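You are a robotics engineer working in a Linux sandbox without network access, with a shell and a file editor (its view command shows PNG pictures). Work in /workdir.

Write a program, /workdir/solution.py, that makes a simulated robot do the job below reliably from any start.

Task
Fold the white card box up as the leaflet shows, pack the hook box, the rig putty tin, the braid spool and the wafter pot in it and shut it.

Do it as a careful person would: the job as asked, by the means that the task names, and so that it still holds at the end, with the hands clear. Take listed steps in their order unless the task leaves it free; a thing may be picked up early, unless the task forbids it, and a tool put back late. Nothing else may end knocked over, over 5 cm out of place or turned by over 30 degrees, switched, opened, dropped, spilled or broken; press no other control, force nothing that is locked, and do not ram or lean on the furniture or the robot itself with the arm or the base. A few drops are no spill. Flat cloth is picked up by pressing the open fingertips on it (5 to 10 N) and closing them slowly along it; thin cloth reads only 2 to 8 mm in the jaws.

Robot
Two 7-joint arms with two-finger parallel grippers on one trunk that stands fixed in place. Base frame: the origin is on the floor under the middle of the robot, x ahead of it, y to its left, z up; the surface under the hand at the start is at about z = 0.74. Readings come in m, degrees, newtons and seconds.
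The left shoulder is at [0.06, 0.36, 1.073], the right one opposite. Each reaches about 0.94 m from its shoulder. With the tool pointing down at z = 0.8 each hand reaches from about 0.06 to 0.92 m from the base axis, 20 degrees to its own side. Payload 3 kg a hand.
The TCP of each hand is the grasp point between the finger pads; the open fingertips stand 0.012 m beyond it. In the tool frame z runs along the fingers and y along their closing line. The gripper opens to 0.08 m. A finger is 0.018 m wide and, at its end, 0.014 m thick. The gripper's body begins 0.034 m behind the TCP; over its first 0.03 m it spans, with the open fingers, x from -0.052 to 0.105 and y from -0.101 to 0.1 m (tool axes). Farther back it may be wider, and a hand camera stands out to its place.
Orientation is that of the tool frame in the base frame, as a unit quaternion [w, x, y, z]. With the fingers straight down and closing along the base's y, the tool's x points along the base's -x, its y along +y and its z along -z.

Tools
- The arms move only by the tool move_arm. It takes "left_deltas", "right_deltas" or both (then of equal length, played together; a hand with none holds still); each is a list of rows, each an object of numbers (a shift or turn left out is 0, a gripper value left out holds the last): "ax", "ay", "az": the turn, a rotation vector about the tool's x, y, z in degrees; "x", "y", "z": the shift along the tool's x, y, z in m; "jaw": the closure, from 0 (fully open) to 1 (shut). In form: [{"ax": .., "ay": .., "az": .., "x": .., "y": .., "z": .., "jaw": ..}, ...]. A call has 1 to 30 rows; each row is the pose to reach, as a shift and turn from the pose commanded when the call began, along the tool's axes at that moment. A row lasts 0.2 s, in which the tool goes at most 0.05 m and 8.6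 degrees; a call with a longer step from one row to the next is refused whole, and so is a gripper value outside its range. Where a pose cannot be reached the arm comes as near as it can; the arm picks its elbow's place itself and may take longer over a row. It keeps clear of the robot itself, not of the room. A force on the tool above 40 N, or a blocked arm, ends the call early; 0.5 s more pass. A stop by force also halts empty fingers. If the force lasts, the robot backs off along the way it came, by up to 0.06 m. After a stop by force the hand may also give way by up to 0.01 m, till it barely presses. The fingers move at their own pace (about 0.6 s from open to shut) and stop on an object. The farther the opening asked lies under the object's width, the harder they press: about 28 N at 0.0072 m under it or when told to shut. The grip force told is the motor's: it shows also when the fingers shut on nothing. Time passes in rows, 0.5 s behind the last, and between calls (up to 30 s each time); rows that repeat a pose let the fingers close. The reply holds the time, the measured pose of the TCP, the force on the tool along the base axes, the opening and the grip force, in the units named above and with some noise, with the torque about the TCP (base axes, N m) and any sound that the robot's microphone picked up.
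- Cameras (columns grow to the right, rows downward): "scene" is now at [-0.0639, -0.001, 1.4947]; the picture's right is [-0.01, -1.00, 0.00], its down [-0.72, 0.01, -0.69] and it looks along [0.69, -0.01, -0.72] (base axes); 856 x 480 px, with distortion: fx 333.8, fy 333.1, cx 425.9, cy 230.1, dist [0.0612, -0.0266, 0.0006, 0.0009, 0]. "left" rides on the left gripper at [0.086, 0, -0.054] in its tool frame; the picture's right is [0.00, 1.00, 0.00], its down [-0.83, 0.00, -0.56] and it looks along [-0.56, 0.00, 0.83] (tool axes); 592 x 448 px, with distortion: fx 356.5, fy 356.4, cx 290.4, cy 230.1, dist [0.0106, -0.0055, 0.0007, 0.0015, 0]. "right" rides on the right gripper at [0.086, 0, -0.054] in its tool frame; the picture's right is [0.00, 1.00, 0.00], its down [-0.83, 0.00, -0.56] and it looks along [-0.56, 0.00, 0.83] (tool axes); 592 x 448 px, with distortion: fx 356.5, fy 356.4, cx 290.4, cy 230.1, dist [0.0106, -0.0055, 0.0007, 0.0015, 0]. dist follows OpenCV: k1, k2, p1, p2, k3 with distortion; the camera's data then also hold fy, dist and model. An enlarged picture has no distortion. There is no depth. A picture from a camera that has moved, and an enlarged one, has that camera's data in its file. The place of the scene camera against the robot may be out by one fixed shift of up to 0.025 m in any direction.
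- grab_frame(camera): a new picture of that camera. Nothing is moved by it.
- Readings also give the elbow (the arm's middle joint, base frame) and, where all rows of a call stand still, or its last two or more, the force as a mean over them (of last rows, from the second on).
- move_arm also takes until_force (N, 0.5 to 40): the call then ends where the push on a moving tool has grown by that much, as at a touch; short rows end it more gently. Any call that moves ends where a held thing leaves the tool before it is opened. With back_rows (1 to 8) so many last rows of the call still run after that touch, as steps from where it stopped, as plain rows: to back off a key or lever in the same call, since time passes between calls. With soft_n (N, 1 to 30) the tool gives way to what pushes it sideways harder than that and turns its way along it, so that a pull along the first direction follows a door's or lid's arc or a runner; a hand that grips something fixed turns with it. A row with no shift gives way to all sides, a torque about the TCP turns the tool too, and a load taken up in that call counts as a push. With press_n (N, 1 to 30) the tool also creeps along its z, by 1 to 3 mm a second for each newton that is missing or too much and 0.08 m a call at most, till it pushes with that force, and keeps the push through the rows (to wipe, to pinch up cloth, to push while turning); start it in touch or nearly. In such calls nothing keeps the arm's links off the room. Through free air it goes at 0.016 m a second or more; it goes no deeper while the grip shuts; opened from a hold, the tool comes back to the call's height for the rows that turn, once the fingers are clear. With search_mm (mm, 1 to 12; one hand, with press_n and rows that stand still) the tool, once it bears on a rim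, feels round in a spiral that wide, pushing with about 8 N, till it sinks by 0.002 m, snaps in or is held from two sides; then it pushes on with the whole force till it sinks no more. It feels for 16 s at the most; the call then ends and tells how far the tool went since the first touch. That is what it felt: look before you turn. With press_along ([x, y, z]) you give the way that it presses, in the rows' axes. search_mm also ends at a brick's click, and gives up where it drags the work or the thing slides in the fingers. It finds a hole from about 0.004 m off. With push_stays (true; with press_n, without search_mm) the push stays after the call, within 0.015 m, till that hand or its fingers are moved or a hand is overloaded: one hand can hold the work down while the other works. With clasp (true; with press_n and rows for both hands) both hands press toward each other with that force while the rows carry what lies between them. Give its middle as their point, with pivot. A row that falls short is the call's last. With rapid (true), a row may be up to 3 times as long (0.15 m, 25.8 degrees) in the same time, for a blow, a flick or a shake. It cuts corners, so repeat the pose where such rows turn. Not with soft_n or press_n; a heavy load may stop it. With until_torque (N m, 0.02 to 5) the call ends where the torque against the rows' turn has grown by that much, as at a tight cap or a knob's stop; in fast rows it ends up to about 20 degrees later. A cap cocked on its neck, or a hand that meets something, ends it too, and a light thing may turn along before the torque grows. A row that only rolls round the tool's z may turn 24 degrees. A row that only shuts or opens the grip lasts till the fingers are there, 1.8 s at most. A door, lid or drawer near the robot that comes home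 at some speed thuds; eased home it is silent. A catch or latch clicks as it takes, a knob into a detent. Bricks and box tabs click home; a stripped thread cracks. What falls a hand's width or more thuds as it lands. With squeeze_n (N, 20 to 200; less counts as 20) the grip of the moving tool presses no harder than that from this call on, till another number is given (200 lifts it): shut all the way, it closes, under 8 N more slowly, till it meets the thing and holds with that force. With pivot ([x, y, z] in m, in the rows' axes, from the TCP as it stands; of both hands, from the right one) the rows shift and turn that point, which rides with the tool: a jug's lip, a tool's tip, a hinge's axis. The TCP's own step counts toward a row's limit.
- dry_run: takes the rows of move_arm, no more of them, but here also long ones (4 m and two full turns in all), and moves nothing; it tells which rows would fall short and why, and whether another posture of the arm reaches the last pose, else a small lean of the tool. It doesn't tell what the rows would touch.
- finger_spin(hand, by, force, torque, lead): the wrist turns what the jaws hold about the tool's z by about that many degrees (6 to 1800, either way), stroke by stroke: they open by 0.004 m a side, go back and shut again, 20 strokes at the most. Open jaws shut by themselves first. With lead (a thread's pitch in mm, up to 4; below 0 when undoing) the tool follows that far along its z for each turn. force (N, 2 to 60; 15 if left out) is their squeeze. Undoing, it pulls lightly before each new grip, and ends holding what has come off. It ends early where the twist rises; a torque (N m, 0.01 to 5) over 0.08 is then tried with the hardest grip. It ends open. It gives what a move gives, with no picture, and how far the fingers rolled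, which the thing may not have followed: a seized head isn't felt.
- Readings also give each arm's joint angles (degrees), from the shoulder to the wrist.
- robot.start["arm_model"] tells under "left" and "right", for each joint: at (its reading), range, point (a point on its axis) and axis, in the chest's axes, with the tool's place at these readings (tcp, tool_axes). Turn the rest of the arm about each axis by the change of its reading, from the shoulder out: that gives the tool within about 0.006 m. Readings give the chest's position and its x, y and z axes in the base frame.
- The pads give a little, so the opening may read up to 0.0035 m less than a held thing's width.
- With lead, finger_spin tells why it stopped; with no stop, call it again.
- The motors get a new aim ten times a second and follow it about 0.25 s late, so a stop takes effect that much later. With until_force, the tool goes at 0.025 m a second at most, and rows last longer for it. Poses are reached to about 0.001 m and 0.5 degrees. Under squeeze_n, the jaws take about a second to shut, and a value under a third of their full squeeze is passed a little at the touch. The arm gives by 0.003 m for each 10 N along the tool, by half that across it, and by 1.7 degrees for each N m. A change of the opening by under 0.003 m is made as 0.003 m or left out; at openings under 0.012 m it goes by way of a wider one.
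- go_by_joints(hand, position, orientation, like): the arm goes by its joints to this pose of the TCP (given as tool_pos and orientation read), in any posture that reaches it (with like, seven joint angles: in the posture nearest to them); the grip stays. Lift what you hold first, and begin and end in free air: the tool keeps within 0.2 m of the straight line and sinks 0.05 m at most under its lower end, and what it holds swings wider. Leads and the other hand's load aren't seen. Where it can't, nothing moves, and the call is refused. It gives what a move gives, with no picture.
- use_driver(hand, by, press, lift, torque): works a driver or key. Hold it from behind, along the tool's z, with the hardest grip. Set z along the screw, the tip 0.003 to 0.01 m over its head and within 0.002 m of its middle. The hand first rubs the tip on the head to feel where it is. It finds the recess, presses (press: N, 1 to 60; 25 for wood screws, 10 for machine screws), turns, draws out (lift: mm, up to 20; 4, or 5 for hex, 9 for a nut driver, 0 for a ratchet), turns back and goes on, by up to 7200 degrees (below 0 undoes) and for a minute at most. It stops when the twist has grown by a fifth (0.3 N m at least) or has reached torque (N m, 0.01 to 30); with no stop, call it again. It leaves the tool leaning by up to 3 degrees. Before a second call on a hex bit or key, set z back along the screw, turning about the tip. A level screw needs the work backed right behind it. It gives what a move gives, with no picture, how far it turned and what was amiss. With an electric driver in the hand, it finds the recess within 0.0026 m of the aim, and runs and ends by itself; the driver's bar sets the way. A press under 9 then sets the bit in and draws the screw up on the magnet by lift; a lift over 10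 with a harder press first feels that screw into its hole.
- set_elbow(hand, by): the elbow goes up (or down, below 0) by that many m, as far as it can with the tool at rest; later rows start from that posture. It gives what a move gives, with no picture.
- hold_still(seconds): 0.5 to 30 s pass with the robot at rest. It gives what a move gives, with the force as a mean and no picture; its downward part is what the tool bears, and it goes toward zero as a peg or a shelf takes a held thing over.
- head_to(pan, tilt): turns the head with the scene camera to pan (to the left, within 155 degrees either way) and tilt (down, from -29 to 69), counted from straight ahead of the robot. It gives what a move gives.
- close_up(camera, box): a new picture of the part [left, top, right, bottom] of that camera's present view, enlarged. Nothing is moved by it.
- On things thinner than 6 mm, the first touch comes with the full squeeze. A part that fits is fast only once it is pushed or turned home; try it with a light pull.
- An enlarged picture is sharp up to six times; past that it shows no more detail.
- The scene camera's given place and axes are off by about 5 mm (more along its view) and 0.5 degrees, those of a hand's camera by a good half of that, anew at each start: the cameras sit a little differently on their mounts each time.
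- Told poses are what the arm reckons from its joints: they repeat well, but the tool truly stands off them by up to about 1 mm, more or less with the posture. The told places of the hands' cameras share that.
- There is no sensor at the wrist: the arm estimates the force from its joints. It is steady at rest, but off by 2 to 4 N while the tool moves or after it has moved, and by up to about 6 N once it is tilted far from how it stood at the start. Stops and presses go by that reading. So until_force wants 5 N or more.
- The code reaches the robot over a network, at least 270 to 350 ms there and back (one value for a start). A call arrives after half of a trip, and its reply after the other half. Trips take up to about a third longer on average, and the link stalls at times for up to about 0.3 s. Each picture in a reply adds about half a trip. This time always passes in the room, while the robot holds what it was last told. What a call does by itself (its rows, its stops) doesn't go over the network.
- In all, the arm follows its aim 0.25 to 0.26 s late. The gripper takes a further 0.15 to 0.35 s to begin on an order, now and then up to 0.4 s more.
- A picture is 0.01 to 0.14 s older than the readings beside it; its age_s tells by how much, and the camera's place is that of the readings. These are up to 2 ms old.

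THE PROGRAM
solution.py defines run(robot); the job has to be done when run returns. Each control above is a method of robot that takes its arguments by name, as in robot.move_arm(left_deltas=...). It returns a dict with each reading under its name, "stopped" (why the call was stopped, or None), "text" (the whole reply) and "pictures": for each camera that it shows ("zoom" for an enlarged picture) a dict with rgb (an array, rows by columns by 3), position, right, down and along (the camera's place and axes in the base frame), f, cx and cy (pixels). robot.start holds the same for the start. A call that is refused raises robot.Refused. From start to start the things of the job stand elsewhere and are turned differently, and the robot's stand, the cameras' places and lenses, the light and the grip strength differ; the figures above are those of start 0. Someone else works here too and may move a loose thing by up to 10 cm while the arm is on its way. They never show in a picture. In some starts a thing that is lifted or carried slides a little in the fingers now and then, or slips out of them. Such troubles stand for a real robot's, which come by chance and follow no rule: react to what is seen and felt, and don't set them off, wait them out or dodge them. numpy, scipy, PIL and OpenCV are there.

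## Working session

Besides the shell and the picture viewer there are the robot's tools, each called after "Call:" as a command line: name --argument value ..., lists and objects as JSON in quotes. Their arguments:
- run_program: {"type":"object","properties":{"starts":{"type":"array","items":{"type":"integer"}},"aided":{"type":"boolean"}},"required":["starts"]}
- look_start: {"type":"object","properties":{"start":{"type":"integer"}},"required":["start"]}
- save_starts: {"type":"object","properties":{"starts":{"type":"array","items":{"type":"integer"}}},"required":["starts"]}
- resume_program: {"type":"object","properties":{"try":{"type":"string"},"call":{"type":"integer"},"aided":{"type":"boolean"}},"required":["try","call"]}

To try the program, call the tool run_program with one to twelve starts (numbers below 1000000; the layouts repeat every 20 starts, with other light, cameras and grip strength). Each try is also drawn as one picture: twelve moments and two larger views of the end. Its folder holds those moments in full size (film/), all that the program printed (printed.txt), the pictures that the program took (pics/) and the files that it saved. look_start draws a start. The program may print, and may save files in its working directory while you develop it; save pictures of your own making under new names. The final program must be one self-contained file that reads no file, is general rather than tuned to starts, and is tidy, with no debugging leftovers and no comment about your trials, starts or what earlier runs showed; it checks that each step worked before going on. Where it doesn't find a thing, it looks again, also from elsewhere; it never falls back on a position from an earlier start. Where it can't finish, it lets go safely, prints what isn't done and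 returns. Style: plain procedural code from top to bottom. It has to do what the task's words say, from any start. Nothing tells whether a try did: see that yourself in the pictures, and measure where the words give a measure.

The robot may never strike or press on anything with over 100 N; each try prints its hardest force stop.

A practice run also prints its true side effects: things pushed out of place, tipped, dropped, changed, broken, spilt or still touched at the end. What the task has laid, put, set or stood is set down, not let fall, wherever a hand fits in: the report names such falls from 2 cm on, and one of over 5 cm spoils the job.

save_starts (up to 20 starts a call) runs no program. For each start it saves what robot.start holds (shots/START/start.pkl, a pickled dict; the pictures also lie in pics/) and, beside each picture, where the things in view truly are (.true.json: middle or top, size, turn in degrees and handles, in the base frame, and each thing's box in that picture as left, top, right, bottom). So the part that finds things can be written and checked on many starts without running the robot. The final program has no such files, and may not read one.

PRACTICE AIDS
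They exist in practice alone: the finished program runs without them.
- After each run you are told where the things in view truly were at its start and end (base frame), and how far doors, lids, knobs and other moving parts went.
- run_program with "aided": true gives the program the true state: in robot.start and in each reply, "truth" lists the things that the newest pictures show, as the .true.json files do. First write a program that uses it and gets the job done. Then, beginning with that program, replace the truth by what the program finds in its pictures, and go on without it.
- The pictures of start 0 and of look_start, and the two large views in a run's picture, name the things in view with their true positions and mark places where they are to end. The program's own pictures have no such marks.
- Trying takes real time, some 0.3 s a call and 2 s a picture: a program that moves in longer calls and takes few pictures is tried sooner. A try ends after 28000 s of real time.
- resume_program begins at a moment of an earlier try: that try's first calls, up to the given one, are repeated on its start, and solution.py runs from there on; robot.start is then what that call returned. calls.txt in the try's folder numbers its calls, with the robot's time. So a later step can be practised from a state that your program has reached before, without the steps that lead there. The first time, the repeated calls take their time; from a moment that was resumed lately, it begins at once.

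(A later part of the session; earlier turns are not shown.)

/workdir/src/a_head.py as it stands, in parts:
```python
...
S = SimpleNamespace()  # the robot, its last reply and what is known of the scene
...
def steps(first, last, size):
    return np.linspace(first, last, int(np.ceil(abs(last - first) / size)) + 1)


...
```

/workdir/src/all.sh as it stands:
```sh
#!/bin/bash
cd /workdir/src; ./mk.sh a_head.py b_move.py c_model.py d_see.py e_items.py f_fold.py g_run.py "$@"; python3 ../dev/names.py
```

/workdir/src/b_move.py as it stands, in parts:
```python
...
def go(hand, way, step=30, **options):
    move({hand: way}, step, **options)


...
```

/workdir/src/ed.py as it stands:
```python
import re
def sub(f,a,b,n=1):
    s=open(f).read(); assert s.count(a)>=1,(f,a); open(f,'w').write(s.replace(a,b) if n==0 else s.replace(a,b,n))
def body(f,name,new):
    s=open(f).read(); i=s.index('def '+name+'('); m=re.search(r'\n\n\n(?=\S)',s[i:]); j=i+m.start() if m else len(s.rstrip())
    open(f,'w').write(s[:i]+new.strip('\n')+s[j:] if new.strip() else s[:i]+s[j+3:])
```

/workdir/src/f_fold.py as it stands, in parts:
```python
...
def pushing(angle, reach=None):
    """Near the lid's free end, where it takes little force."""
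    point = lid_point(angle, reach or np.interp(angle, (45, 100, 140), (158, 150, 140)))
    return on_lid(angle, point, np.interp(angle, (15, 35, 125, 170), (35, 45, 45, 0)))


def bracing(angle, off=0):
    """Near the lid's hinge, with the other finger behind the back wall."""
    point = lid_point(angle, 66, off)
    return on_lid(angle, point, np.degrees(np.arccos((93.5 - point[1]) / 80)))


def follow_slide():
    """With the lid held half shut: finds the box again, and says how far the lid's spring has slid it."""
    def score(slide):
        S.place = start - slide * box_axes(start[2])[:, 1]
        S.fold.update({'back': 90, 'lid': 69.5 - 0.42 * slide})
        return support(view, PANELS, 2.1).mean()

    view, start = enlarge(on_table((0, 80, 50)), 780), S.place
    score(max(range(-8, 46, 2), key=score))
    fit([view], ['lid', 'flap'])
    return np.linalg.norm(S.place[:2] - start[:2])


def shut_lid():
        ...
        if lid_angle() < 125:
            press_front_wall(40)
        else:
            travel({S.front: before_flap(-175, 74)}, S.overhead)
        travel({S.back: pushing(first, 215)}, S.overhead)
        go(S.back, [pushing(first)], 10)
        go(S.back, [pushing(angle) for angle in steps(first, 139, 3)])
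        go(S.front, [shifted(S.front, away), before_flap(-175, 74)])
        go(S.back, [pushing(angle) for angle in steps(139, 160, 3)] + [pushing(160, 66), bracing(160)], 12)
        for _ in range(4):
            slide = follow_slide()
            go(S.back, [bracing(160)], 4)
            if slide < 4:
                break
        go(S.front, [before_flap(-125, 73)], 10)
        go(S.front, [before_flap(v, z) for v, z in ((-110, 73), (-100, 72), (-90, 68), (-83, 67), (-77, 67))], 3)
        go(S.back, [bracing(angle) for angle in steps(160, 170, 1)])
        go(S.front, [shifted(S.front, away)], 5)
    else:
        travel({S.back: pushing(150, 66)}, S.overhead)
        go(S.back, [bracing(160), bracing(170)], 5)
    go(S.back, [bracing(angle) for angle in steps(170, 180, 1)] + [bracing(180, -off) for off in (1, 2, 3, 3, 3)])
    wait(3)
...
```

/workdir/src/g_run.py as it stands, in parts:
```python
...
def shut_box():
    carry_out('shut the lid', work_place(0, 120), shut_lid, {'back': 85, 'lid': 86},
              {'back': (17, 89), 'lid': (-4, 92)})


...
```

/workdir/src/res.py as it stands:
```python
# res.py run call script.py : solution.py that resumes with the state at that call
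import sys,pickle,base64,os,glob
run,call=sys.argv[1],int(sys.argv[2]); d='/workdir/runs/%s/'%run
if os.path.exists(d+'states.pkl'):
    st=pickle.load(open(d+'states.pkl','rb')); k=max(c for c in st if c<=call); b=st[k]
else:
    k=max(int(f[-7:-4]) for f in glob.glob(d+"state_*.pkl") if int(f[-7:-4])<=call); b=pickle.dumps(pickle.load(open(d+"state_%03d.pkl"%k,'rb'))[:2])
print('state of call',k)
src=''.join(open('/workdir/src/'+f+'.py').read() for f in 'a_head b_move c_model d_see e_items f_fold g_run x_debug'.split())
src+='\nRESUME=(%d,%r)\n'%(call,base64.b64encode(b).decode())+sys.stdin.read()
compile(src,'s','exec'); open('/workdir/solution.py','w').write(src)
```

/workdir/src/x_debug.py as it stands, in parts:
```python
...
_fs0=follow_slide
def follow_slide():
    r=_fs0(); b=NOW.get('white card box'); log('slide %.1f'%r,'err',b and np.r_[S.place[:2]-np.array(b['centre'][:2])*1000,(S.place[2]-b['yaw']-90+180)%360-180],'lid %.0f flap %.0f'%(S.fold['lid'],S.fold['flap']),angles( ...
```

Call:
resume_program --try "075_start110" --call 364 --aided true

```text
start 110: the program ran to its end; ended at 1004 s after 33 calls; force stops 0; side effects: none; picture: runs/078_start110/film.png
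truly, at the start (base frame, m): white card box middle [0.558, -0.105, 0.741], turned -177.0 degrees; hook box middle [0.434, -0.446, 0.749], turned -9.0 degrees; white card box inside top [0.558, -0.107, 0.743], turned -177.0 degrees; rig putty tin middle [0.701, -0.541, 0.749], turned -156.0 degrees; braid spool middle [0.478, 0.182, 0.749], turned -112.0 degrees; wafter pot middle [0.736, 0.302, 0.753], turned -78.0 degrees; white card box right back ear middle [0.442, -0.23, 0.741], turned to 0.0 degrees (shut 90.0, open 0.0); white card box right lid wing middle [0.459, -0.346, 0.741], turned to 0.0 degrees (shut 90.0, open 0.0); white card box back wall middle [0.565, -0.223, 0.741], turned to -0.0 degrees (shut 90.0, open 0.0); white card box lid middle [0.571, -0.336, 0.741], turned to 0.0 degrees (shut 90.0, open 0.0); white card box right side middle [0.435, -0.112, 0.741], turned to 0.0 degrees (shut 90.0, open 0.0); white card box lid flap middle [0.577, -0.444, 0.741], turned to 0.0 degrees (shut 90.0, open 0.0); white card box inner wall middle [0.547, 0.072, 0.741], turned to 0.0 degrees (shut 90.0, open 0.0); white card box left lid wing middle [0.684, -0.333, 0.741], turned to 0.0 degrees (shut 90.0, open 0.0); white card box left back ear middle [0.687, -0.215, 0.741], turned to 0.0 degrees (shut 90.0, open 0.0); white card box wall top middle [0.549, 0.043, 0.741], turned to -0.0 degrees (shut 90.0, open 0.0)
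truly, at the end (base frame, m): white card box middle [0.488, 0.071, 0.741], turned -179.0 degrees; hook box middle [0.45, 0.026, 0.752], turned 1.0 degrees; white card box inside top [0.488, 0.069, 0.743], turned -179.0 degrees; rig putty tin middle [0.45, 0.106, 0.752], turned -179.0 degrees; braid spool middle [0.523, 0.109, 0.752], turned -126.0 degrees; wafter pot middle [0.525, 0.029, 0.756], turned -93.0 degrees; white card box wall top middle [0.487, 0.159, 0.795], turned to 86.7 degrees (shut 90.0, open 0.0); white card box front wall middle [0.487, 0.162, 0.768], turned to 89.5 degrees (shut 90.0, open 0.0); white card box inner wall middle [0.487, 0.155, 0.769], turned to 92.6 degrees (shut 90.0, open 0.0); white card box lid flap middle [0.487, 0.151, 0.766], turned to 85.4 degrees (shut 90.0, open 0.0); white card box lid middle [0.488, 0.064, 0.791], turned to 94.4 degrees (shut 90.0, open 0.0); white card box left side middle [0.584, 0.072, 0.768], turned to 89.8 degrees (shut 90.0, open 0.0); white card box left lid wing middle [0.579, 0.067, 0.77], turned to 93.7 degrees (shut 90.0, open 0.0); white card box right side middle [0.391, 0.07, 0.768], turned to 89.6 degrees (shut 90.0, open 0.0); white card box right lid wing middle [0.398, 0.065, 0.77], turned to 94.8 degrees (shut 90.0, open 0.0); white card box back wall middle [0.489, -0.022, 0.768], turned to 87.8 degrees (shut 90.0, open 0.0)
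truly, parts that move: white card box right back ear turns from 90 (shut) to 0 (open) degrees: 0 at the start, 0 to 90 on the way, 89.6 at the end; white card box right lid wing turns from 90 (shut) to 0 (open) degrees: 0 at the start, 0 to 95.2 on the way, 94.8 at the end; white card box back wall turns from 90 (shut) to 0 (open) degrees: -0 at the start, -0 to 90.5 on the way, 87.8 at the end; white card box lid turns from 90 (shut) to 0 (open) degrees: 0 at the start, -0.5 to 94.4 on the way, 94.4 at the end; white card box right side turns from 90 (shut) to 0 (open) degrees: 0 at the start, 0 to 89.6 on the way, 89.6 at the end; white card box lid flap turns from 90 (shut) to 0 (open) degrees: 0 at the start, 0 to 111.3 on the way, 85.4 at the end; white card box inner wall turns from 90 (shut) to 0 (open) degrees: 0 at the start, 0 to 92.6 on the way, 92.6 at the end; white card box left lid wing turns from 90 (shut) to 0 (open) degrees: 0 at the start, 0 to 94 on the way, 93.7 at the end
```

```bash
cd /workdir; cat runs/078*/log.txt | cut -c1-200 | grep -v MOVED
```

```text
[367] confirm left 338 0.85 press_front_wall
[368]   press_front_wall<shut_lid F [ -0. -83.  73.] F[ 1. -1.  1.] o40  fron=90 top=87 inne=92 flap=62 s+=89 fe+=90 be+=86 s-=90 fe-=90 be-=86
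[369]   press_front_wall<shut_lid F [ -0. -84.  62.] F[ 3. -3. 14.] o40  
[372]   shut_lid<shut_box F [ -0. -83.  62.] F[ 2. -1. 13.] o40 L [  0. 333.  40.] F[1. 2. 1.] o80  w-=94
[374]   shut_lid<shut_box F [ -0. -83.  62.] F[ 1. -1. 12.] o40 L [  1.  33. 120.] F[1. 1. 2.] o80  back=90 lid=48 w+=95
[375]   shut_lid<shut_box F [   0. -183.   72.] F[ 1. -1. -0.] o50 box[-1 -11 -0] lid=45
[376]   shut_lid<shut_box L [-0. 62. 55.] F[1. 2. 2.] o80 box[-0 -19 -0] lid=62 be+=90 be-=90
[377] slide 17.1 err [-1.1 -1.5  0.8] lid 62 flap 61 fron=90 top=87 inne=92 back=90 lid=62 flap=61 fe+=90 be+=90 fe-=90 be-=90
[378]   shut_lid<shut_box L [ 0. 62. 54.] F[0. 2. 2.] o80 box[-0 -18 0] 
[379] slide 15.8 err [-0.8 -1.7 -0.2] lid 63 flap 60 fron=90 top=87 inne=92 back=90 lid=62 flap=61 fe+=90 be+=90 fe-=90 be-=90
[380]   shut_lid<shut_box L [-0. 62. 54.] F[-0.  3.  2.] o80 box[-1 -15 -1] 
[381] slide 14.4 err [-1.1 -1.3  0.7] lid 64 flap 60 fron=90 top=87 inne=92 back=90 lid=63 flap=61 fe+=90 be+=90 fe-=90 be-=90
[382]   shut_lid<shut_box L [-0. 62. 54.] F[0. 4. 2.] o80 box[-1 -14 0] 
[383] slide 12.9 err [-1.5 -1.4 -0.2] lid 65 flap 60 fron=90 top=87 inne=92 back=90 lid=64 flap=61 fe+=90 be+=90 fe-=90 be-=90
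[384]   shut_lid<shut_box L [ 0. 62. 55.] F[1. 4. 2.] o80 box[-1 -13 -1] 
[385]   shut_lid<shut_box F [  -0. -133.   70.] F[ 0. -2. -1.] o50 L [ 0. 62. 55.] F[1. 4. 2.] o80 box[-1 -13 -1] 
[386]   shut_lid<shut_box F [ -0. -89.  66.] F[  4. -20.   3.] o50 L [-2. 66. 58.] F[ 2. 13.  9.] o79 box[-2 -13 -1] back=84 lid=68 flap=86
[387]   shut_lid<shut_box F [  0. -86.  62.] F[ 1. -5. -5.] o50 L [-2. 60. 54.] F[ 2.  5. 18.] o80 box[-2 -12 -1] back=90 flap=111
[388]   shut_lid<shut_box F [  -0. -115.   76.] F[ 0. -1. -0.] o50 L [-0. 60. 46.] F[0. 3. 3.] o80 box[-2 -12 0] back=88 lid=79 flap=94
[389]   shut_lid<shut_box L [ 0. 59. 33.] F[-0.  1.  4.] o80 box[-2 -12 0] lid=94 flap=85
[391]   shut_lid<shut_box L [ 0. 60. 95.] F[ 1.  1. -1.] o80 box[-2 -12 0] 
[397] LOOK t=1000 [486.6  69.  -89.1] err [-1.4 -2.  -0.1] sup 0.98 back=88 lid=95 flap=87 be+=86 w+=93 be-=86 w-=96
[397] END cpu 6
```

```bash
cd /workdir/src; python3 - <<'E'
from ed import *
sub('f_fold.py',"""        go(S.back, [pushing(angle) for angle in steps(139, 160, 3)] + [pushing(160, 66), bracing(160)], 12)
        for _ in range(4):
            slide = follow_slide()
            go(S.back, [bracing(160)], 4)
            if slide < 4:
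                break
""","""        go(S.back, [pushing(angle) for angle in steps(139, 160, 3)])
        follow_slide()
        go(S.back, [pushing(160, 100)], 12)
        go(S.back, [pushing(160, 66)], 12)
        go(S.back, [bracing(160)], 12)
""")
sub('f_fold.py',"69.5 - 0.42 * slide","69.5 - 0.17 * slide")
E
python3 res.py 075_start110 364 <<'E'
def main():
    shut_box()
E
```

```text
state of call 364
```

Call:
resume_program --try "075_start110" --call 364 --aided true

```text
start 110: the program ran to its end; ended at 994 s after 27 calls; force stops 0; side effects: none; picture: runs/079_start110/film.png
truly, at the start (base frame, m): white card box middle [0.558, -0.105, 0.741], turned -177.0 degrees; hook box middle [0.434, -0.446, 0.749], turned -9.0 degrees; white card box inside top [0.558, -0.107, 0.743], turned -177.0 degrees; rig putty tin middle [0.701, -0.541, 0.749], turned -156.0 degrees; braid spool middle [0.478, 0.182, 0.749], turned -112.0 degrees; wafter pot middle [0.736, 0.302, 0.753], turned -78.0 degrees; white card box right back ear middle [0.442, -0.23, 0.741], turned to 0.0 degrees (shut 90.0, open 0.0); white card box right lid wing middle [0.459, -0.346, 0.741], turned to 0.0 degrees (shut 90.0, open 0.0); white card box back wall middle [0.565, -0.223, 0.741], turned to -0.0 degrees (shut 90.0, open 0.0); white card box lid middle [0.571, -0.336, 0.741], turned to 0.0 degrees (shut 90.0, open 0.0); white card box right side middle [0.435, -0.112, 0.741], turned to 0.0 degrees (shut 90.0, open 0.0); white card box lid flap middle [0.577, -0.444, 0.741], turned to 0.0 degrees (shut 90.0, open 0.0); white card box inner wall middle [0.547, 0.072, 0.741], turned to 0.0 degrees (shut 90.0, open 0.0); white card box left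 lid wing middle [0.684, -0.333, 0.741], turned to 0.0 degrees (shut 90.0, open 0.0); white card box left back ear middle [0.687, -0.215, 0.741], turned to 0.0 degrees (shut 90.0, open 0.0); white card box wall top middle [0.549, 0.043, 0.741], turned to -0.0 degrees (shut 90.0, open 0.0)
truly, at the end (base frame, m): white card box middle [0.49, 0.018, 0.741], turned -180.0 degrees; hook box middle [0.451, -0.025, 0.752], turned 1.0 degrees; rig putty tin middle [0.452, 0.053, 0.752], turned -179.0 degrees; braid spool middle [0.524, 0.056, 0.752], turned -126.0 degrees; wafter pot middle [0.526, -0.022, 0.756], turned -93.0 degrees; white card box wall top middle [0.489, 0.106, 0.795], turned to 86.7 degrees (shut 90.0, open 0.0); white card box front wall middle [0.489, 0.11, 0.768], turned to 89.5 degrees (shut 90.0, open 0.0); white card box inner wall middle [0.489, 0.103, 0.769], turned to 92.6 degrees (shut 90.0, open 0.0); white card box lid flap middle [0.489, 0.098, 0.767], turned to 85.7 degrees (shut 90.0, open 0.0); white card box back wall middle [0.49, -0.075, 0.768], turned to 87.7 degrees (shut 90.0, open 0.0); white card box left back ear middle [0.557, -0.07, 0.768], turned to 89.5 degrees (shut 90.0, open 0.0); white card box right back ear middle [0.423, -0.071, 0.768], turned to 89.6 degrees (shut 90.0, open 0.0); white card box lid middle [0.49, 0.011, 0.792], turned to 94.1 degrees (shut 90.0, open 0.0); white card box left side middle [0.586, 0.019, 0.768], turned to 89.8 degrees (shut 90.0, open 0.0); white card box left lid wing middle [0.58, 0.014, 0.771], turned to 93.7 degrees (shut 90.0, open 0.0); white card box right side middle [0.393, 0.017, 0.768], turned to 89.6 degrees (shut 90.0, open 0.0)
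truly, parts that move: white card box right back ear turns from 90 (shut) to 0 (open) degrees: 0 at the start, 0 to 90 on the way, 89.6 at the end; white card box right lid wing turns from 90 (shut) to 0 (open) degrees: 0 at the start, 0 to 95.2 on the way, 95.1 at the end; white card box back wall turns from 90 (shut) to 0 (open) degrees: -0 at the start, -0 to 90.5 on the way, 87.7 at the end; white card box lid turns from 90 (shut) to 0 (open) degrees: 0 at the start, -0.5 to 94.1 on the way, 94.1 at the end; white card box right side turns from 90 (shut) to 0 (open) degrees: 0 at the start, 0 to 89.6 on the way, 89.6 at the end; white card box lid flap turns from 90 (shut) to 0 (open) degrees: 0 at the start, 0 to 117.3 on the way, 85.7 at the end; white card box inner wall turns from 90 (shut) to 0 (open) degrees: 0 at the start, 0 to 92.6 on the way, 92.6 at the end; white card box left lid wing turns from 90 (shut) to 0 (open) degrees: 0 at the start, 0 to 94 on the way, 93.7 at the end
```

```bash
cd /workdir; cat runs/079*/log.txt | cut -c1-200 | grep -v MOVED
```

```text
[367] confirm left 339 0.84 press_front_wall
[368]   press_front_wall<shut_lid F [  1. -83.  73.] F[ 2. -1. -1.] o40  fron=90 top=87 inne=92 flap=62 s+=89 fe+=90 be+=86 s-=90 fe-=90 be-=86
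[369]   press_front_wall<shut_lid F [  0. -83.  62.] F[ 4. -4. 13.] o40  
[372]   shut_lid<shut_box F [  0. -83.  62.] F[ 3. -4. 13.] o40 L [ -0. 332.  40.] F[ 0.  1. -1.] o80  w-=94
[374]   shut_lid<shut_box F [ -0. -83.  62.] F[ 2. -1. 13.] o40 L [  0.  33. 121.] F[1. 1. 2.] o80  back=90 lid=48 w+=95
[375]   shut_lid<shut_box F [  -0. -183.   72.] F[ 0. -1.  0.] o50 box[-0 -12 -0] lid=45
[376]   shut_lid<shut_box L [-0. 13. 95.] F[-1.  1.  0.] o80 box[-0 -14 -0] lid=68 be+=90 be-=90
[377] slide 12.3 err [-1.  -1.4  0.5] lid 68 flap 61 fron=90 top=87 inne=92 back=90 lid=67 flap=61 be+=90 w+=95 be-=90 w-=94
[378]   shut_lid<shut_box L [ 0. 50. 81.] F[0. 0. 1.] o80  lid=70
[379]   shut_lid<shut_box L [-0. 83. 70.] F[-1. -1.  1.] o80  back=86 lid=75
[380]   shut_lid<shut_box L [ 0. 63. 55.] F[0. 1. 2.] o80 box[-1 -5 -0] back=90 lid=67
[381]   shut_lid<shut_box F [   0. -132.   70.] F[-0. -3.  0.] o50 L [ 0. 62. 54.] F[1. 2. 1.] o80 box[-1 -6 -0] 
[382]   shut_lid<shut_box F [  0. -86.  64.] F[ 2. -7.  0.] o50 L [ 0. 63. 57.] F[1. 6. 8.] o80 box[-1 -6 -0] lid=64 flap=99
[383]   shut_lid<shut_box F [  0. -86.  64.] F[ 1. -5. -2.] o50 L [-0. 61. 46.] F[1. 3. 5.] o80 box[-2 -7 -0] back=88 lid=79 flap=117
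[384]   shut_lid<shut_box F [   0. -115.   76.] F[ 1. -1. -1.] o50 L [-0. 60. 46.] F[0. 1. 2.] o80 box[-2 -7 -0] lid=81 flap=94
[385]   shut_lid<shut_box L [-0. 59. 33.] F[-0. -0.  3.] o80 box[-2 -7 -0] lid=94 flap=86
[387]   shut_lid<shut_box L [ 1. 59. 95.] F[-0.  2. -1.] o80 box[-2 -7 -0] 
[391] LOOK t=994 [488.6  16.3 -89.2] err [-1.4 -1.7  0.8] sup 0.98 back=88 lid=95 flap=87 be+=86(90!) w+=93 be-=86 w-=96
[391] END cpu 3
```

```bash
cd /workdir/src; python3 - <<'E'
from ed import *
sub('f_fold.py',"""        go(S.back, [pushing(160, 100)], 12)
        go(S.back, [pushing(160, 66)], 12)
        go(S.back, [bracing(160)], 12)
""","""        go(S.back, [pushing(160), pushing(160, 66), pushing(160, 66), bracing(160)], 10)
""")
sub('f_fold.py','''"""With the lid held half shut: finds the box again, and says how far the lid's spring has slid it."""''','''"""With the lid held half shut, finds the box again: the lid's spring may have slid it."""''')
sub('f_fold.py',"    return np.linalg.norm(S.place[:2] - start[:2])\n","")
sub('x_debug.py',"r=_fs0(); b=","p=S.place; _fs0(); r=np.linalg.norm(p[:2]-S.place[:2]); b=")
E
./all.sh x_debug.py
```

```text
undefined main run
unused ['__doc__']
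```

Call:
run_program --starts '[103,106,108,109,111,112]' --aided true

```text
start 103: the program ran to its end; ended at 974 s after 376 calls; force stops 0; side effects: none; picture: runs/080_start103/film.png
truly, at the start (base frame, m): white card box middle [0.648, 0.055, 0.741], turned 163.0 degrees; hook box middle [0.794, -0.339, 0.749], turned 177.0 degrees; white card box inside top [0.647, 0.054, 0.743], turned 163.0 degrees; rig putty tin middle [0.557, -0.474, 0.749], turned 77.0 degrees; braid spool middle [0.52, 0.324, 0.749], turned -85.0 degrees; wafter pot middle [0.712, 0.434, 0.753], turned 1.0 degrees; white card box lid middle [0.58, -0.166, 0.741], turned to 0.0 degrees (shut 90.0, open 0.0); white card box lid flap middle [0.548, -0.269, 0.741], turned to 0.0 degrees (shut 90.0, open 0.0); white card box left lid wing middle [0.686, -0.202, 0.741], turned to 0.0 degrees (shut 90.0, open 0.0); white card box right front ear middle [0.565, 0.204, 0.741], turned to -0.0 degrees (shut 90.0, open 0.0); white card box wall top middle [0.692, 0.197, 0.741], turned to -0.0 degrees (shut 90.0, open 0.0); white card box front wall middle [0.683, 0.168, 0.741], turned to -0.0 degrees (shut 90.0, open 0.0); white card box right lid wing middle [0.471, -0.136, 0.741], turned to 0.0 degrees (shut 90.0, open 0.0); white card box inner wall middle [0.7, 0.225, 0.741], turned to -0.0 degrees (shut 90.0, open 0.0); white card box back wall middle [0.613, -0.058, 0.741], turned to -0.0 degrees (shut 90.0, open 0.0); white card box left back ear middle [0.731, -0.093, 0.741], turned to 0.0 degrees (shut 90.0, open 0.0)
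truly, at the end (base frame, m): white card box middle [0.493, 0.024, 0.741], turned -180.0 degrees; hook box middle [0.456, -0.018, 0.752], turned -179.0 degrees; rig putty tin middle [0.458, 0.062, 0.752], turned 2.0 degrees; braid spool middle [0.529, 0.063, 0.752], turned -100.0 degrees; wafter pot middle [0.53, -0.015, 0.756], turned -17.0 degrees; white card box wall top middle [0.492, 0.113, 0.795], turned to 81.6 degrees (shut 90.0, open 0.0); white card box front wall middle [0.492, 0.116, 0.768], turned to 89.5 degrees (shut 90.0, open 0.0); white card box inner wall middle [0.492, 0.109, 0.769], turned to 97.6 degrees (shut 90.0, open 0.0); white card box lid flap middle [0.492, 0.104, 0.766], turned to 85.4 degrees (shut 90.0, open 0.0); white card box back wall middle [0.494, -0.068, 0.768], turned to 87.8 degrees (shut 90.0, open 0.0); white card box left back ear middle [0.561, -0.064, 0.768], turned to 89.5 degrees (shut 90.0, open 0.0); white card box right back ear middle [0.426, -0.065, 0.768], turned to 89.7 degrees (shut 90.0, open 0.0); white card box lid middle [0.493, 0.017, 0.791], turned to 94.4 degrees (shut 90.0, open 0.0); white card box left side middle [0.589, 0.025, 0.768], turned to 89.9 degrees (shut 90.0, open 0.0); white card box left lid wing middle [0.584, 0.021, 0.77], turned to 92.8 degrees (shut 90.0, open 0.0); white card box right side middle [0.396, 0.023, 0.768], turned to 89.7 degrees (shut 90.0, open 0.0)
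truly, parts that move: white card box lid turns from 90 (shut) to 0 (open) degrees: 0 at the start, -0.6 to 94.4 on the way, 94.4 at the end; white card box lid flap turns from 90 (shut) to 0 (open) degrees: 0 at the start, 0 to 123 on the way, 85.4 at the end; white card box left lid wing turns from 90 (shut) to 0 (open) degrees: 0 at the start, 0 to 157.6 on the way, 92.8 at the end; white card box right front ear turns from 90 (shut) to 0 (open) degrees: -0 at the start, -44.8 to 145.7 on the way, 89.6 at the end; white card box wall top turns from 90 (shut) to 0 (open) degrees: -0 at the start, -0 to 81.6 on the way, 81.6 at the end; white card box front wall turns from 90 (shut) to 0 (open) degrees: -0 at the start, -0 to 91.4 on the way, 89.5 at the end; white card box right lid wing turns from 90 (shut) to 0 (open) degrees: 0 at the start, 0 to 162.6 on the way, 96.2 at the end; white card box inner wall turns from 90 (shut) to 0 (open) degrees: -0 at the start, -0 to 110.1 on the way, 97.6 at the end
The box is folded, packed and shut.

start 106: the program ran to its end; ended at 967 s after 384 calls; force stops 1, the hardest at 42 N; side effects: none; picture: runs/080_start106/film.png
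truly, at the start (base frame, m): white card box middle [0.541, 0.063, 0.741], turned -156.0 degrees; hook box middle [0.447, -0.396, 0.749], turned 125.0 degrees; white card box inside top [0.542, 0.061, 0.743], turned -156.0 degrees; rig putty tin middle [0.685, -0.381, 0.749], turned -8.0 degrees; braid spool middle [0.733, 0.217, 0.749], turned 134.0 degrees; wafter pot middle [0.712, 0.464, 0.753], turned 116.0 degrees; white card box left front ear middle [0.606, 0.22, 0.741], turned to -0.0 degrees (shut 90.0, open 0.0); white card box front wall middle [0.493, 0.171, 0.741], turned to -0.0 degrees (shut 90.0, open 0.0); white card box wall top middle [0.481, 0.198, 0.741], turned to -0.0 degrees (shut 90.0, open 0.0); white card box left side middle [0.654, 0.113, 0.741], turned to 0.0 degrees (shut 90.0, open 0.0); white card box inner wall middle [0.469, 0.225, 0.741], turned to -0.0 degrees (shut 90.0, open 0.0); white card box right lid wing middle [0.534, -0.198, 0.741], turned to 0.0 degrees (shut 90.0, open 0.0); white card box right back ear middle [0.477, -0.095, 0.741], turned to 0.0 degrees (shut 90.0, open 0.0); white card box lid middle [0.636, -0.148, 0.741], turned to 0.0 degrees (shut 90.0, open 0.0); white card box right front ear middle [0.381, 0.12, 0.741], turned to -0.0 degrees (shut 90.0, open 0.0); white card box back wall middle [0.59, -0.045, 0.741], turned to -0.0 degrees (shut 90.0, open 0.0)
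truly, at the end (base frame, m): white card box middle [0.488, 0.024, 0.741], turned -180.0 degrees; hook box middle [0.452, -0.021, 0.752], turned -179.0 degrees; white card box inside top [0.488, 0.023, 0.743], turned -180.0 degrees; rig putty tin middle [0.452, 0.06, 0.752], turned 1.0 degrees; braid spool middle [0.523, 0.062, 0.752], turned 121.0 degrees; wafter pot middle [0.524, -0.015, 0.756], turned 101.0 degrees; white card box lid flap middle [0.489, -0.104, 0.969], turned to 49.6 degrees (shut 90.0, open 0.0); white card box lid middle [0.489, -0.111, 0.867], turned to 37.5 degrees (shut 90.0, open 0.0); white card box left lid wing middle [0.58, -0.09, 0.872], turned to 93.0 degrees (shut 90.0, open 0.0); white card box right lid wing middle [0.399, -0.091, 0.872], turned to 95.0 degrees (shut 90.0, open 0.0); white card box wall top middle [0.488, 0.113, 0.795], turned to 81.7 degrees (shut 90.0, open 0.0); white card box front wall middle [0.488, 0.116, 0.768], turned to 89.5 degrees (shut 90.0, open 0.0); white card box inner wall middle [0.488, 0.109, 0.769], turned to 97.5 degrees (shut 90.0, open 0.0); white card box back wall middle [0.489, -0.085, 0.761], turned to 47.2 degrees (shut 90.0, open 0.0); white card box left back ear middle [0.556, -0.065, 0.768], turned to 86.8 degrees (shut 90.0, open 0.0); white card box right back ear middle [0.421, -0.066, 0.769], turned to 85.9 degrees (shut 90.0, open 0.0)
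truly, parts that move: white card box left front ear turns from 90 (shut) to 0 (open) degrees: -0 at the start, -33.6 to 146.9 on the way, 89.6 at the end; white card box front wall turns from 90 (shut) to 0 (open) degrees: -0 at the start, -2.2 to 91.3 on the way, 89.5 at the end; white card box wall top turns from 90 (shut) to 0 (open) degrees: -0 at the start, -0.1 to 81.7 on the way, 81.7 at the end; white card box left side turns from 90 (shut) to 0 (open) degrees: 0 at the start, 0 to 148.2 on the way, 89.8 at the end; white card box inner wall turns from 90 (shut) to 0 (open) degrees: -0 at the start, -0 to 110.2 on the way, 97.5 at the end; white card box right lid wing turns from 90 (shut) to 0 (open) degrees: 0 at the start, 0 to 161.7 on the way, 95 at the end; white card box right back ear turns from 90 (shut) to 0 (open) degrees: 0 at the start, -50.5 to 145.7 on the way, 85.9 at the end; white card box lid turns from 90 (shut) to 0 (open) degrees: 0 at the start, 0 to 69.4 on the way, 37.5 at the end
Trying again: stopped in row 10 (right hand): the force on the tool passed its limit at 42 N (the readings are from after the stop); the commanded pose is now the measured one
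Not done: shutting the lid (the box cannot be made out).
Trying again: the box cannot be made out

start 108: the program ran to its end; ended at 970 s after 369 calls; force stops 0; side effects: none; picture: runs/080_start108/film.png
truly, at the start (base frame, m): white card box middle [0.594, 0.0, 0.741], turned -8.0 degrees; hook box middle [0.751, -0.383, 0.749], turned 79.0 degrees; white card box inside top [0.594, 0.001, 0.743], turned -8.0 degrees; rig putty tin middle [0.692, -0.268, 0.749], turned -52.0 degrees; braid spool middle [0.523, 0.506, 0.749], turned 17.0 degrees; wafter pot middle [0.636, 0.476, 0.753], turned 78.0 degrees; white card box lid middle [0.625, 0.229, 0.741], turned to 0.0 degrees (shut 90.0, open 0.0); white card box lid flap middle [0.64, 0.336, 0.741], turned to 0.0 degrees (shut 90.0, open 0.0); white card box left lid wing middle [0.514, 0.248, 0.741], turned to 0.0 degrees (shut 90.0, open 0.0); white card box right lid wing middle [0.738, 0.217, 0.741], turned to 0.0 degrees (shut 90.0, open 0.0); white card box back wall middle [0.61, 0.117, 0.741], turned to -0.0 degrees (shut 90.0, open 0.0); white card box left back ear middle [0.488, 0.133, 0.741], turned to 0.0 degrees (shut 90.0, open 0.0); white card box inner wall middle [0.57, -0.176, 0.741], turned to -0.0 degrees (shut 90.0, open 0.0); white card box wall top middle [0.574, -0.147, 0.741], turned to -0.0 degrees (shut 90.0, open 0.0); white card box right back ear middle [0.732, 0.099, 0.741], turned to 0.0 degrees (shut 90.0, open 0.0); white card box front wall middle [0.578, -0.118, 0.741], turned to -0.0 degrees (shut 90.0, open 0.0)
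truly, at the end (base frame, m): white card box middle [0.541, -0.018, 0.741], turned 0.0 degrees; hook box middle [0.504, 0.02, 0.752], turned 0.0 degrees; white card box inside top [0.541, -0.016, 0.743], turned 0.0 degrees; rig putty tin middle [0.505, -0.05, 0.752], turned -1.0 degrees; braid spool middle [0.576, -0.055, 0.752], turned 1.0 degrees; wafter pot middle [0.577, 0.022, 0.756], turned 63.0 degrees; white card box wall top middle [0.541, -0.106, 0.795], turned to 80.7 degrees (shut 90.0, open 0.0); white card box front wall middle [0.541, -0.11, 0.768], turned to 89.5 degrees (shut 90.0, open 0.0); white card box left front ear middle [0.474, -0.107, 0.768], turned to 89.6 degrees (shut 90.0, open 0.0); white card box inner wall middle [0.541, -0.103, 0.77], turned to 98.5 degrees (shut 90.0, open 0.0); white card box lid flap middle [0.541, -0.098, 0.766], turned to 85.4 degrees (shut 90.0, open 0.0); white card box right front ear middle [0.608, -0.106, 0.768], turned to 89.6 degrees (shut 90.0, open 0.0); white card box back wall middle [0.54, 0.075, 0.768], turned to 87.8 degrees (shut 90.0, open 0.0); white card box left back ear middle [0.473, 0.07, 0.768], turned to 89.7 degrees (shut 90.0, open 0.0); white card box right back ear middle [0.608, 0.071, 0.768], turned to 89.5 degrees (shut 90.0, open 0.0); white card box lid middle [0.541, -0.011, 0.791], turned to 94.4 degrees (shut 90.0, open 0.0)
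truly, parts that move: white card box lid turns from 90 (shut) to 0 (open) degrees: 0 at the start, -0.6 to 94.4 on the way, 94.4 at the end; white card box lid flap turns from 90 (shut) to 0 (open) degrees: 0 at the start, 0 to 120.6 on the way, 85.4 at the end; white card box left lid wing turns from 90 (shut) to 0 (open) degrees: 0 at the start, 0 to 161.2 on the way, 95.3 at the end; white card box right lid wing turns from 90 (shut) to 0 (open) degrees: 0 at the start, 0 to 157.2 on the way, 92.9 at the end; white card box back wall turns from 90 (shut) to 0 (open) degrees: -0 at the start, -0.2 to 90.5 on the way, 87.8 at the end; white card box left back ear turns from 90 (shut) to 0 (open) degrees: 0 at the start, -41.8 to 146.2 on the way, 89.7 at the end; white card box inner wall turns from 90 (shut) to 0 (open) degrees: -0 at the start, -0 to 115 on the way, 98.5 at the end; white card box wall top turns from 90 (shut) to 0 (open) degrees: -0 at the start, -0.1 to 80.7 on the way, 80.7 at the end
The box is folded, packed and shut.

start 109: the program ran to its end; ended at 962 s after 372 calls; force stops 0; side effects: none; picture: runs/080_start109/film.png
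truly, at the start (base frame, m): white card box middle [0.596, -0.036, 0.741], turned 151.0 degrees; hook box middle [0.716, -0.547, 0.749], turned 22.0 degrees; white card box inside top [0.595, -0.037, 0.743], turned 151.0 degrees; rig putty tin middle [0.512, -0.583, 0.749], turned 49.0 degrees; braid spool middle [0.791, 0.28, 0.749], turned -81.0 degrees; wafter pot middle [0.511, 0.22, 0.753], turned -55.0 degrees; white card box left lid wing middle [0.58, -0.296, 0.741], turned to 0.0 degrees (shut 90.0, open 0.0); white card box right side middle [0.489, 0.025, 0.741], turned to 0.0 degrees (shut 90.0, open 0.0); white card box lid flap middle [0.43, -0.332, 0.741], turned to 0.0 degrees (shut 90.0, open 0.0); white card box right front ear middle [0.546, 0.127, 0.741], turned to -0.0 degrees (shut 90.0, open 0.0); white card box lid middle [0.483, -0.237, 0.741], turned to -0.0 degrees (shut 90.0, open 0.0); white card box right back ear middle [0.432, -0.078, 0.741], turned to 0.0 degrees (shut 90.0, open 0.0); white card box front wall middle [0.654, 0.068, 0.741], turned to -0.0 degrees (shut 90.0, open 0.0); white card box wall top middle [0.669, 0.094, 0.741], turned to -0.0 degrees (shut 90.0, open 0.0); white card box left back ear middle [0.646, -0.198, 0.741], turned to 0.0 degrees (shut 90.0, open 0.0); white card box inner wall middle [0.683, 0.119, 0.741], turned to -0.0 degrees (shut 90.0, open 0.0)
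truly, at the end (base frame, m): white card box middle [0.539, 0.017, 0.741], turned -180.0 degrees; hook box middle [0.501, -0.025, 0.752], turned -2.0 degrees; rig putty tin middle [0.502, 0.06, 0.752], turned 1.0 degrees; braid spool middle [0.573, 0.055, 0.752], turned -96.0 degrees; wafter pot middle [0.574, -0.022, 0.756], turned -70.0 degrees; white card box wall top middle [0.538, 0.106, 0.795], turned to 83.5 degrees (shut 90.0, open 0.0); white card box front wall middle [0.538, 0.109, 0.768], turned to 89.5 degrees (shut 90.0, open 0.0); white card box inner wall middle [0.538, 0.102, 0.769], turned to 95.7 degrees (shut 90.0, open 0.0); white card box lid flap middle [0.538, 0.098, 0.766], turned to 85.7 degrees (shut 90.0, open 0.0); white card box back wall middle [0.539, -0.075, 0.768], turned to 88.0 degrees (shut 90.0, open 0.0); white card box right back ear middle [0.472, -0.071, 0.768], turned to 89.5 degrees (shut 90.0, open 0.0); white card box left back ear middle [0.606, -0.071, 0.768], turned to 89.5 degrees (shut 90.0, open 0.0); white card box lid middle [0.539, 0.011, 0.791], turned to 94.2 degrees (shut 90.0, open 0.0); white card box right side middle [0.442, 0.017, 0.768], turned to 89.6 degrees (shut 90.0, open 0.0); white card box right lid wing middle [0.448, 0.013, 0.77], turned to 94.4 degrees (shut 90.0, open 0.0); white card box left side middle [0.635, 0.018, 0.768], turned to 89.8 degrees (shut 90.0, open 0.0)
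truly, parts that move: white card box left lid wing turns from 90 (shut) to 0 (open) degrees: 0 at the start, 0 to 157.3 on the way, 93 at the end; white card box right side turns from 90 (shut) to 0 (open) degrees: 0 at the start, 0 to 151 on the way, 89.6 at the end; white card box lid flap turns from 90 (shut) to 0 (open) degrees: 0 at the start, 0 to 121.8 on the way, 85.7 at the end; white card box right front ear turns from 90 (shut) to 0 (open) degrees: -0 at the start, -44.6 to 146.3 on the way, 89.6 at the end; white card box lid turns from 90 (shut) to 0 (open) degrees: -0 at the start, -0.5 to 94.2 on the way, 94.2 at the end; white card box right back ear turns from 90 (shut) to 0 (open) degrees: 0 at the start, -44.6 to 146.5 on the way, 89.5 at the end; white card box front wall turns from 90 (shut) to 0 (open) degrees: -0 at the start, -0.4 to 91.3 on the way, 89.5 at the end; white card box wall top turns from 90 (shut) to 0 (open) degrees: -0 at the start, -0 to 83.5 on the way, 83.5 at the end
The box is folded, packed and shut.

start 111: the program ran to its end; ended at 1035 s after 397 calls; force stops 0; side effects: none; picture: runs/080_start111/film.png
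truly, at the start (base frame, m): white card box middle [0.64, -0.091, 0.741], turned 177.0 degrees; hook box middle [0.59, -0.614, 0.749], turned -90.0 degrees; white card box inside top [0.64, -0.093, 0.743], turned 177.0 degrees; rig putty tin middle [0.781, -0.571, 0.749], turned 81.0 degrees; braid spool middle [0.811, 0.128, 0.749], turned -74.0 degrees; wafter pot middle [0.709, 0.212, 0.753], turned -2.0 degrees; white card box right lid wing middle [0.517, -0.321, 0.741], turned to 0.0 degrees (shut 90.0, open 0.0); white card box lid middle [0.63, -0.323, 0.741], turned to 0.0 degrees (shut 90.0, open 0.0); white card box right front ear middle [0.523, 0.032, 0.741], turned to -0.0 degrees (shut 90.0, open 0.0); white card box right back ear middle [0.512, -0.203, 0.741], turned to 0.0 degrees (shut 90.0, open 0.0); white card box lid flap middle [0.625, -0.431, 0.741], turned to 0.0 degrees (shut 90.0, open 0.0); white card box back wall middle [0.635, -0.21, 0.741], turned to -0.0 degrees (shut 90.0, open 0.0); white card box right side middle [0.517, -0.086, 0.741], turned to 0.0 degrees (shut 90.0, open 0.0); white card box front wall middle [0.646, 0.027, 0.741], turned to -0.0 degrees (shut 90.0, open 0.0); white card box wall top middle [0.647, 0.057, 0.741], turned to -0.0 degrees (shut 90.0, open 0.0); white card box inner wall middle [0.648, 0.086, 0.741], turned to -0.0 degrees (shut 90.0, open 0.0)
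truly, at the end (base frame, m): white card box middle [0.543, 0.008, 0.741], turned -180.0 degrees; hook box middle [0.506, -0.032, 0.752], turned 0.0 degrees; rig putty tin middle [0.508, 0.043, 0.752], turned -180.0 degrees; braid spool middle [0.579, 0.045, 0.752], turned -89.0 degrees; wafter pot middle [0.58, -0.031, 0.756], turned -17.0 degrees; white card box wall top middle [0.543, 0.096, 0.795], turned to 81.0 degrees (shut 90.0, open 0.0); white card box front wall middle [0.543, 0.1, 0.768], turned to 89.5 degrees (shut 90.0, open 0.0); white card box inner wall middle [0.543, 0.093, 0.769], turned to 98.1 degrees (shut 90.0, open 0.0); white card box lid flap middle [0.543, 0.088, 0.767], turned to 85.7 degrees (shut 90.0, open 0.0); white card box back wall middle [0.543, -0.085, 0.768], turned to 87.8 degrees (shut 90.0, open 0.0); white card box right back ear middle [0.476, -0.081, 0.768], turned to 89.7 degrees (shut 90.0, open 0.0); white card box left back ear middle [0.611, -0.08, 0.768], turned to 89.5 degrees (shut 90.0, open 0.0); white card box lid middle [0.543, 0.001, 0.792], turned to 94.1 degrees (shut 90.0, open 0.0); white card box right side middle [0.446, 0.008, 0.768], turned to 89.6 degrees (shut 90.0, open 0.0); white card box right lid wing middle [0.453, 0.003, 0.771], turned to 94.4 degrees (shut 90.0, open 0.0)
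truly, parts that move: white card box right lid wing turns from 90 (shut) to 0 (open) degrees: 0 at the start, 0 to 160.7 on the way, 94.4 at the end; white card box lid turns from 90 (shut) to 0 (open) degrees: 0 at the start, -0.5 to 94.1 on the way, 94.1 at the end; white card box right front ear turns from 90 (shut) to 0 (open) degrees: -0 at the start, -40.2 to 146.3 on the way, 89.6 at the end; white card box right back ear turns from 90 (shut) to 0 (open) degrees: 0 at the start, -40.2 to 146 on the way, 89.7 at the end; white card box lid flap turns from 90 (shut) to 0 (open) degrees: 0 at the start, 0 to 113.4 on the way, 85.7 at the end; white card box back wall turns from 90 (shut) to 0 (open) degrees: -0 at the start, -0.9 to 90.5 on the way, 87.8 at the end; white card box right side turns from 90 (shut) to 0 (open) degrees: 0 at the start, 0 to 149.8 on the way, 89.6 at the end; white card box front wall turns from 90 (shut) to 0 (open) degrees: -0 at the start, -0.3 to 91.1 on the way, 89.5 at the end
The box is folded, packed and shut.

start 112: the program ran to its end; ended at 971 s after 387 calls; force stops 0; side effects: none; picture: runs/080_start112/film.png
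truly, at the start (base frame, m): white card box middle [0.58, -0.074, 0.741], turned 20.0 degrees; hook box middle [0.708, -0.48, 0.749], turned 38.0 degrees; white card box inside top [0.58, -0.072, 0.743], turned 20.0 degrees; rig putty tin middle [0.682, -0.371, 0.749], turned -154.0 degrees; braid spool middle [0.609, 0.371, 0.749], turned 72.0 degrees; wafter pot middle [0.678, 0.254, 0.753], turned -179.0 degrees; white card box inner wall middle [0.642, -0.241, 0.741], turned to -0.0 degrees (shut 90.0, open 0.0); white card box wall top middle [0.632, -0.213, 0.741], turned to -0.0 degrees (shut 90.0, open 0.0); white card box left front ear middle [0.506, -0.227, 0.741], turned to -0.0 degrees (shut 90.0, open 0.0); white card box front wall middle [0.622, -0.185, 0.741], turned to -0.0 degrees (shut 90.0, open 0.0); white card box right lid wing middle [0.605, 0.185, 0.741], turned to 0.0 degrees (shut 90.0, open 0.0); white card box lid middle [0.5, 0.143, 0.741], turned to 0.0 degrees (shut 90.0, open 0.0); white card box right back ear middle [0.655, 0.079, 0.741], turned to 0.0 degrees (shut 90.0, open 0.0); white card box lid flap middle [0.462, 0.245, 0.741], turned to 0.0 degrees (shut 90.0, open 0.0); white card box left side middle [0.465, -0.117, 0.741], turned to 0.0 degrees (shut 90.0, open 0.0); white card box back wall middle [0.539, 0.037, 0.741], turned to -0.0 degrees (shut 90.0, open 0.0)
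truly, at the end (base frame, m): white card box middle [0.492, -0.022, 0.741], turned 1.0 degrees; hook box middle [0.455, 0.015, 0.752], turned 0.0 degrees; white card box inside top [0.492, -0.02, 0.743], turned 1.0 degrees; rig putty tin middle [0.457, -0.061, 0.752], turned -180.0 degrees; braid spool middle [0.528, -0.058, 0.752], turned 58.0 degrees; wafter pot middle [0.529, 0.018, 0.756], turned -134.0 degrees; white card box wall top middle [0.492, -0.11, 0.795], turned to 84.7 degrees (shut 90.0, open 0.0); white card box front wall middle [0.492, -0.113, 0.768], turned to 89.5 degrees (shut 90.0, open 0.0); white card box inner wall middle [0.492, -0.106, 0.769], turned to 94.5 degrees (shut 90.0, open 0.0); white card box right front ear middle [0.56, -0.109, 0.768], turned to 89.6 degrees (shut 90.0, open 0.0); white card box left front ear middle [0.425, -0.111, 0.768], turned to 89.6 degrees (shut 90.0, open 0.0); white card box lid flap middle [0.492, -0.102, 0.766], turned to 85.4 degrees (shut 90.0, open 0.0); white card box back wall middle [0.491, 0.071, 0.768], turned to 87.8 degrees (shut 90.0, open 0.0); white card box right back ear middle [0.558, 0.068, 0.768], turned to 89.5 degrees (shut 90.0, open 0.0); white card box left back ear middle [0.423, 0.066, 0.768], turned to 89.5 degrees (shut 90.0, open 0.0); white card box lid middle [0.492, -0.014, 0.791], turned to 94.4 degrees (shut 90.0, open 0.0)
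truly, parts that move: white card box inner wall turns from 90 (shut) to 0 (open) degrees: -0 at the start, -0 to 108.6 on the way, 94.5 at the end; white card box wall top turns from 90 (shut) to 0 (open) degrees: -0 at the start, -0 to 91.1 on the way, 84.7 at the end; white card box left front ear turns from 90 (shut) to 0 (open) degrees: -0 at the start, -49.3 to 146 on the way, 89.6 at the end; white card box front wall turns from 90 (shut) to 0 (open) degrees: -0 at the start, -0 to 91.1 on the way, 89.5 at the end; white card box right lid wing turns from 90 (shut) to 0 (open) degrees: 0 at the start, 0 to 158 on the way, 93.4 at the end; white card box lid turns from 90 (shut) to 0 (open) degrees: 0 at the start, -0.9 to 94.4 on the way, 94.4 at the end; white card box right back ear turns from 90 (shut) to 0 (open) degrees: 0 at the start, -28.9 to 146.5 on the way, 89.5 at the end; white card box lid flap turns from 90 (shut) to 0 (open) degrees: 0 at the start, 0 to 122.4 on the way, 85.4 at the end
The box is folded, packed and shut.
```

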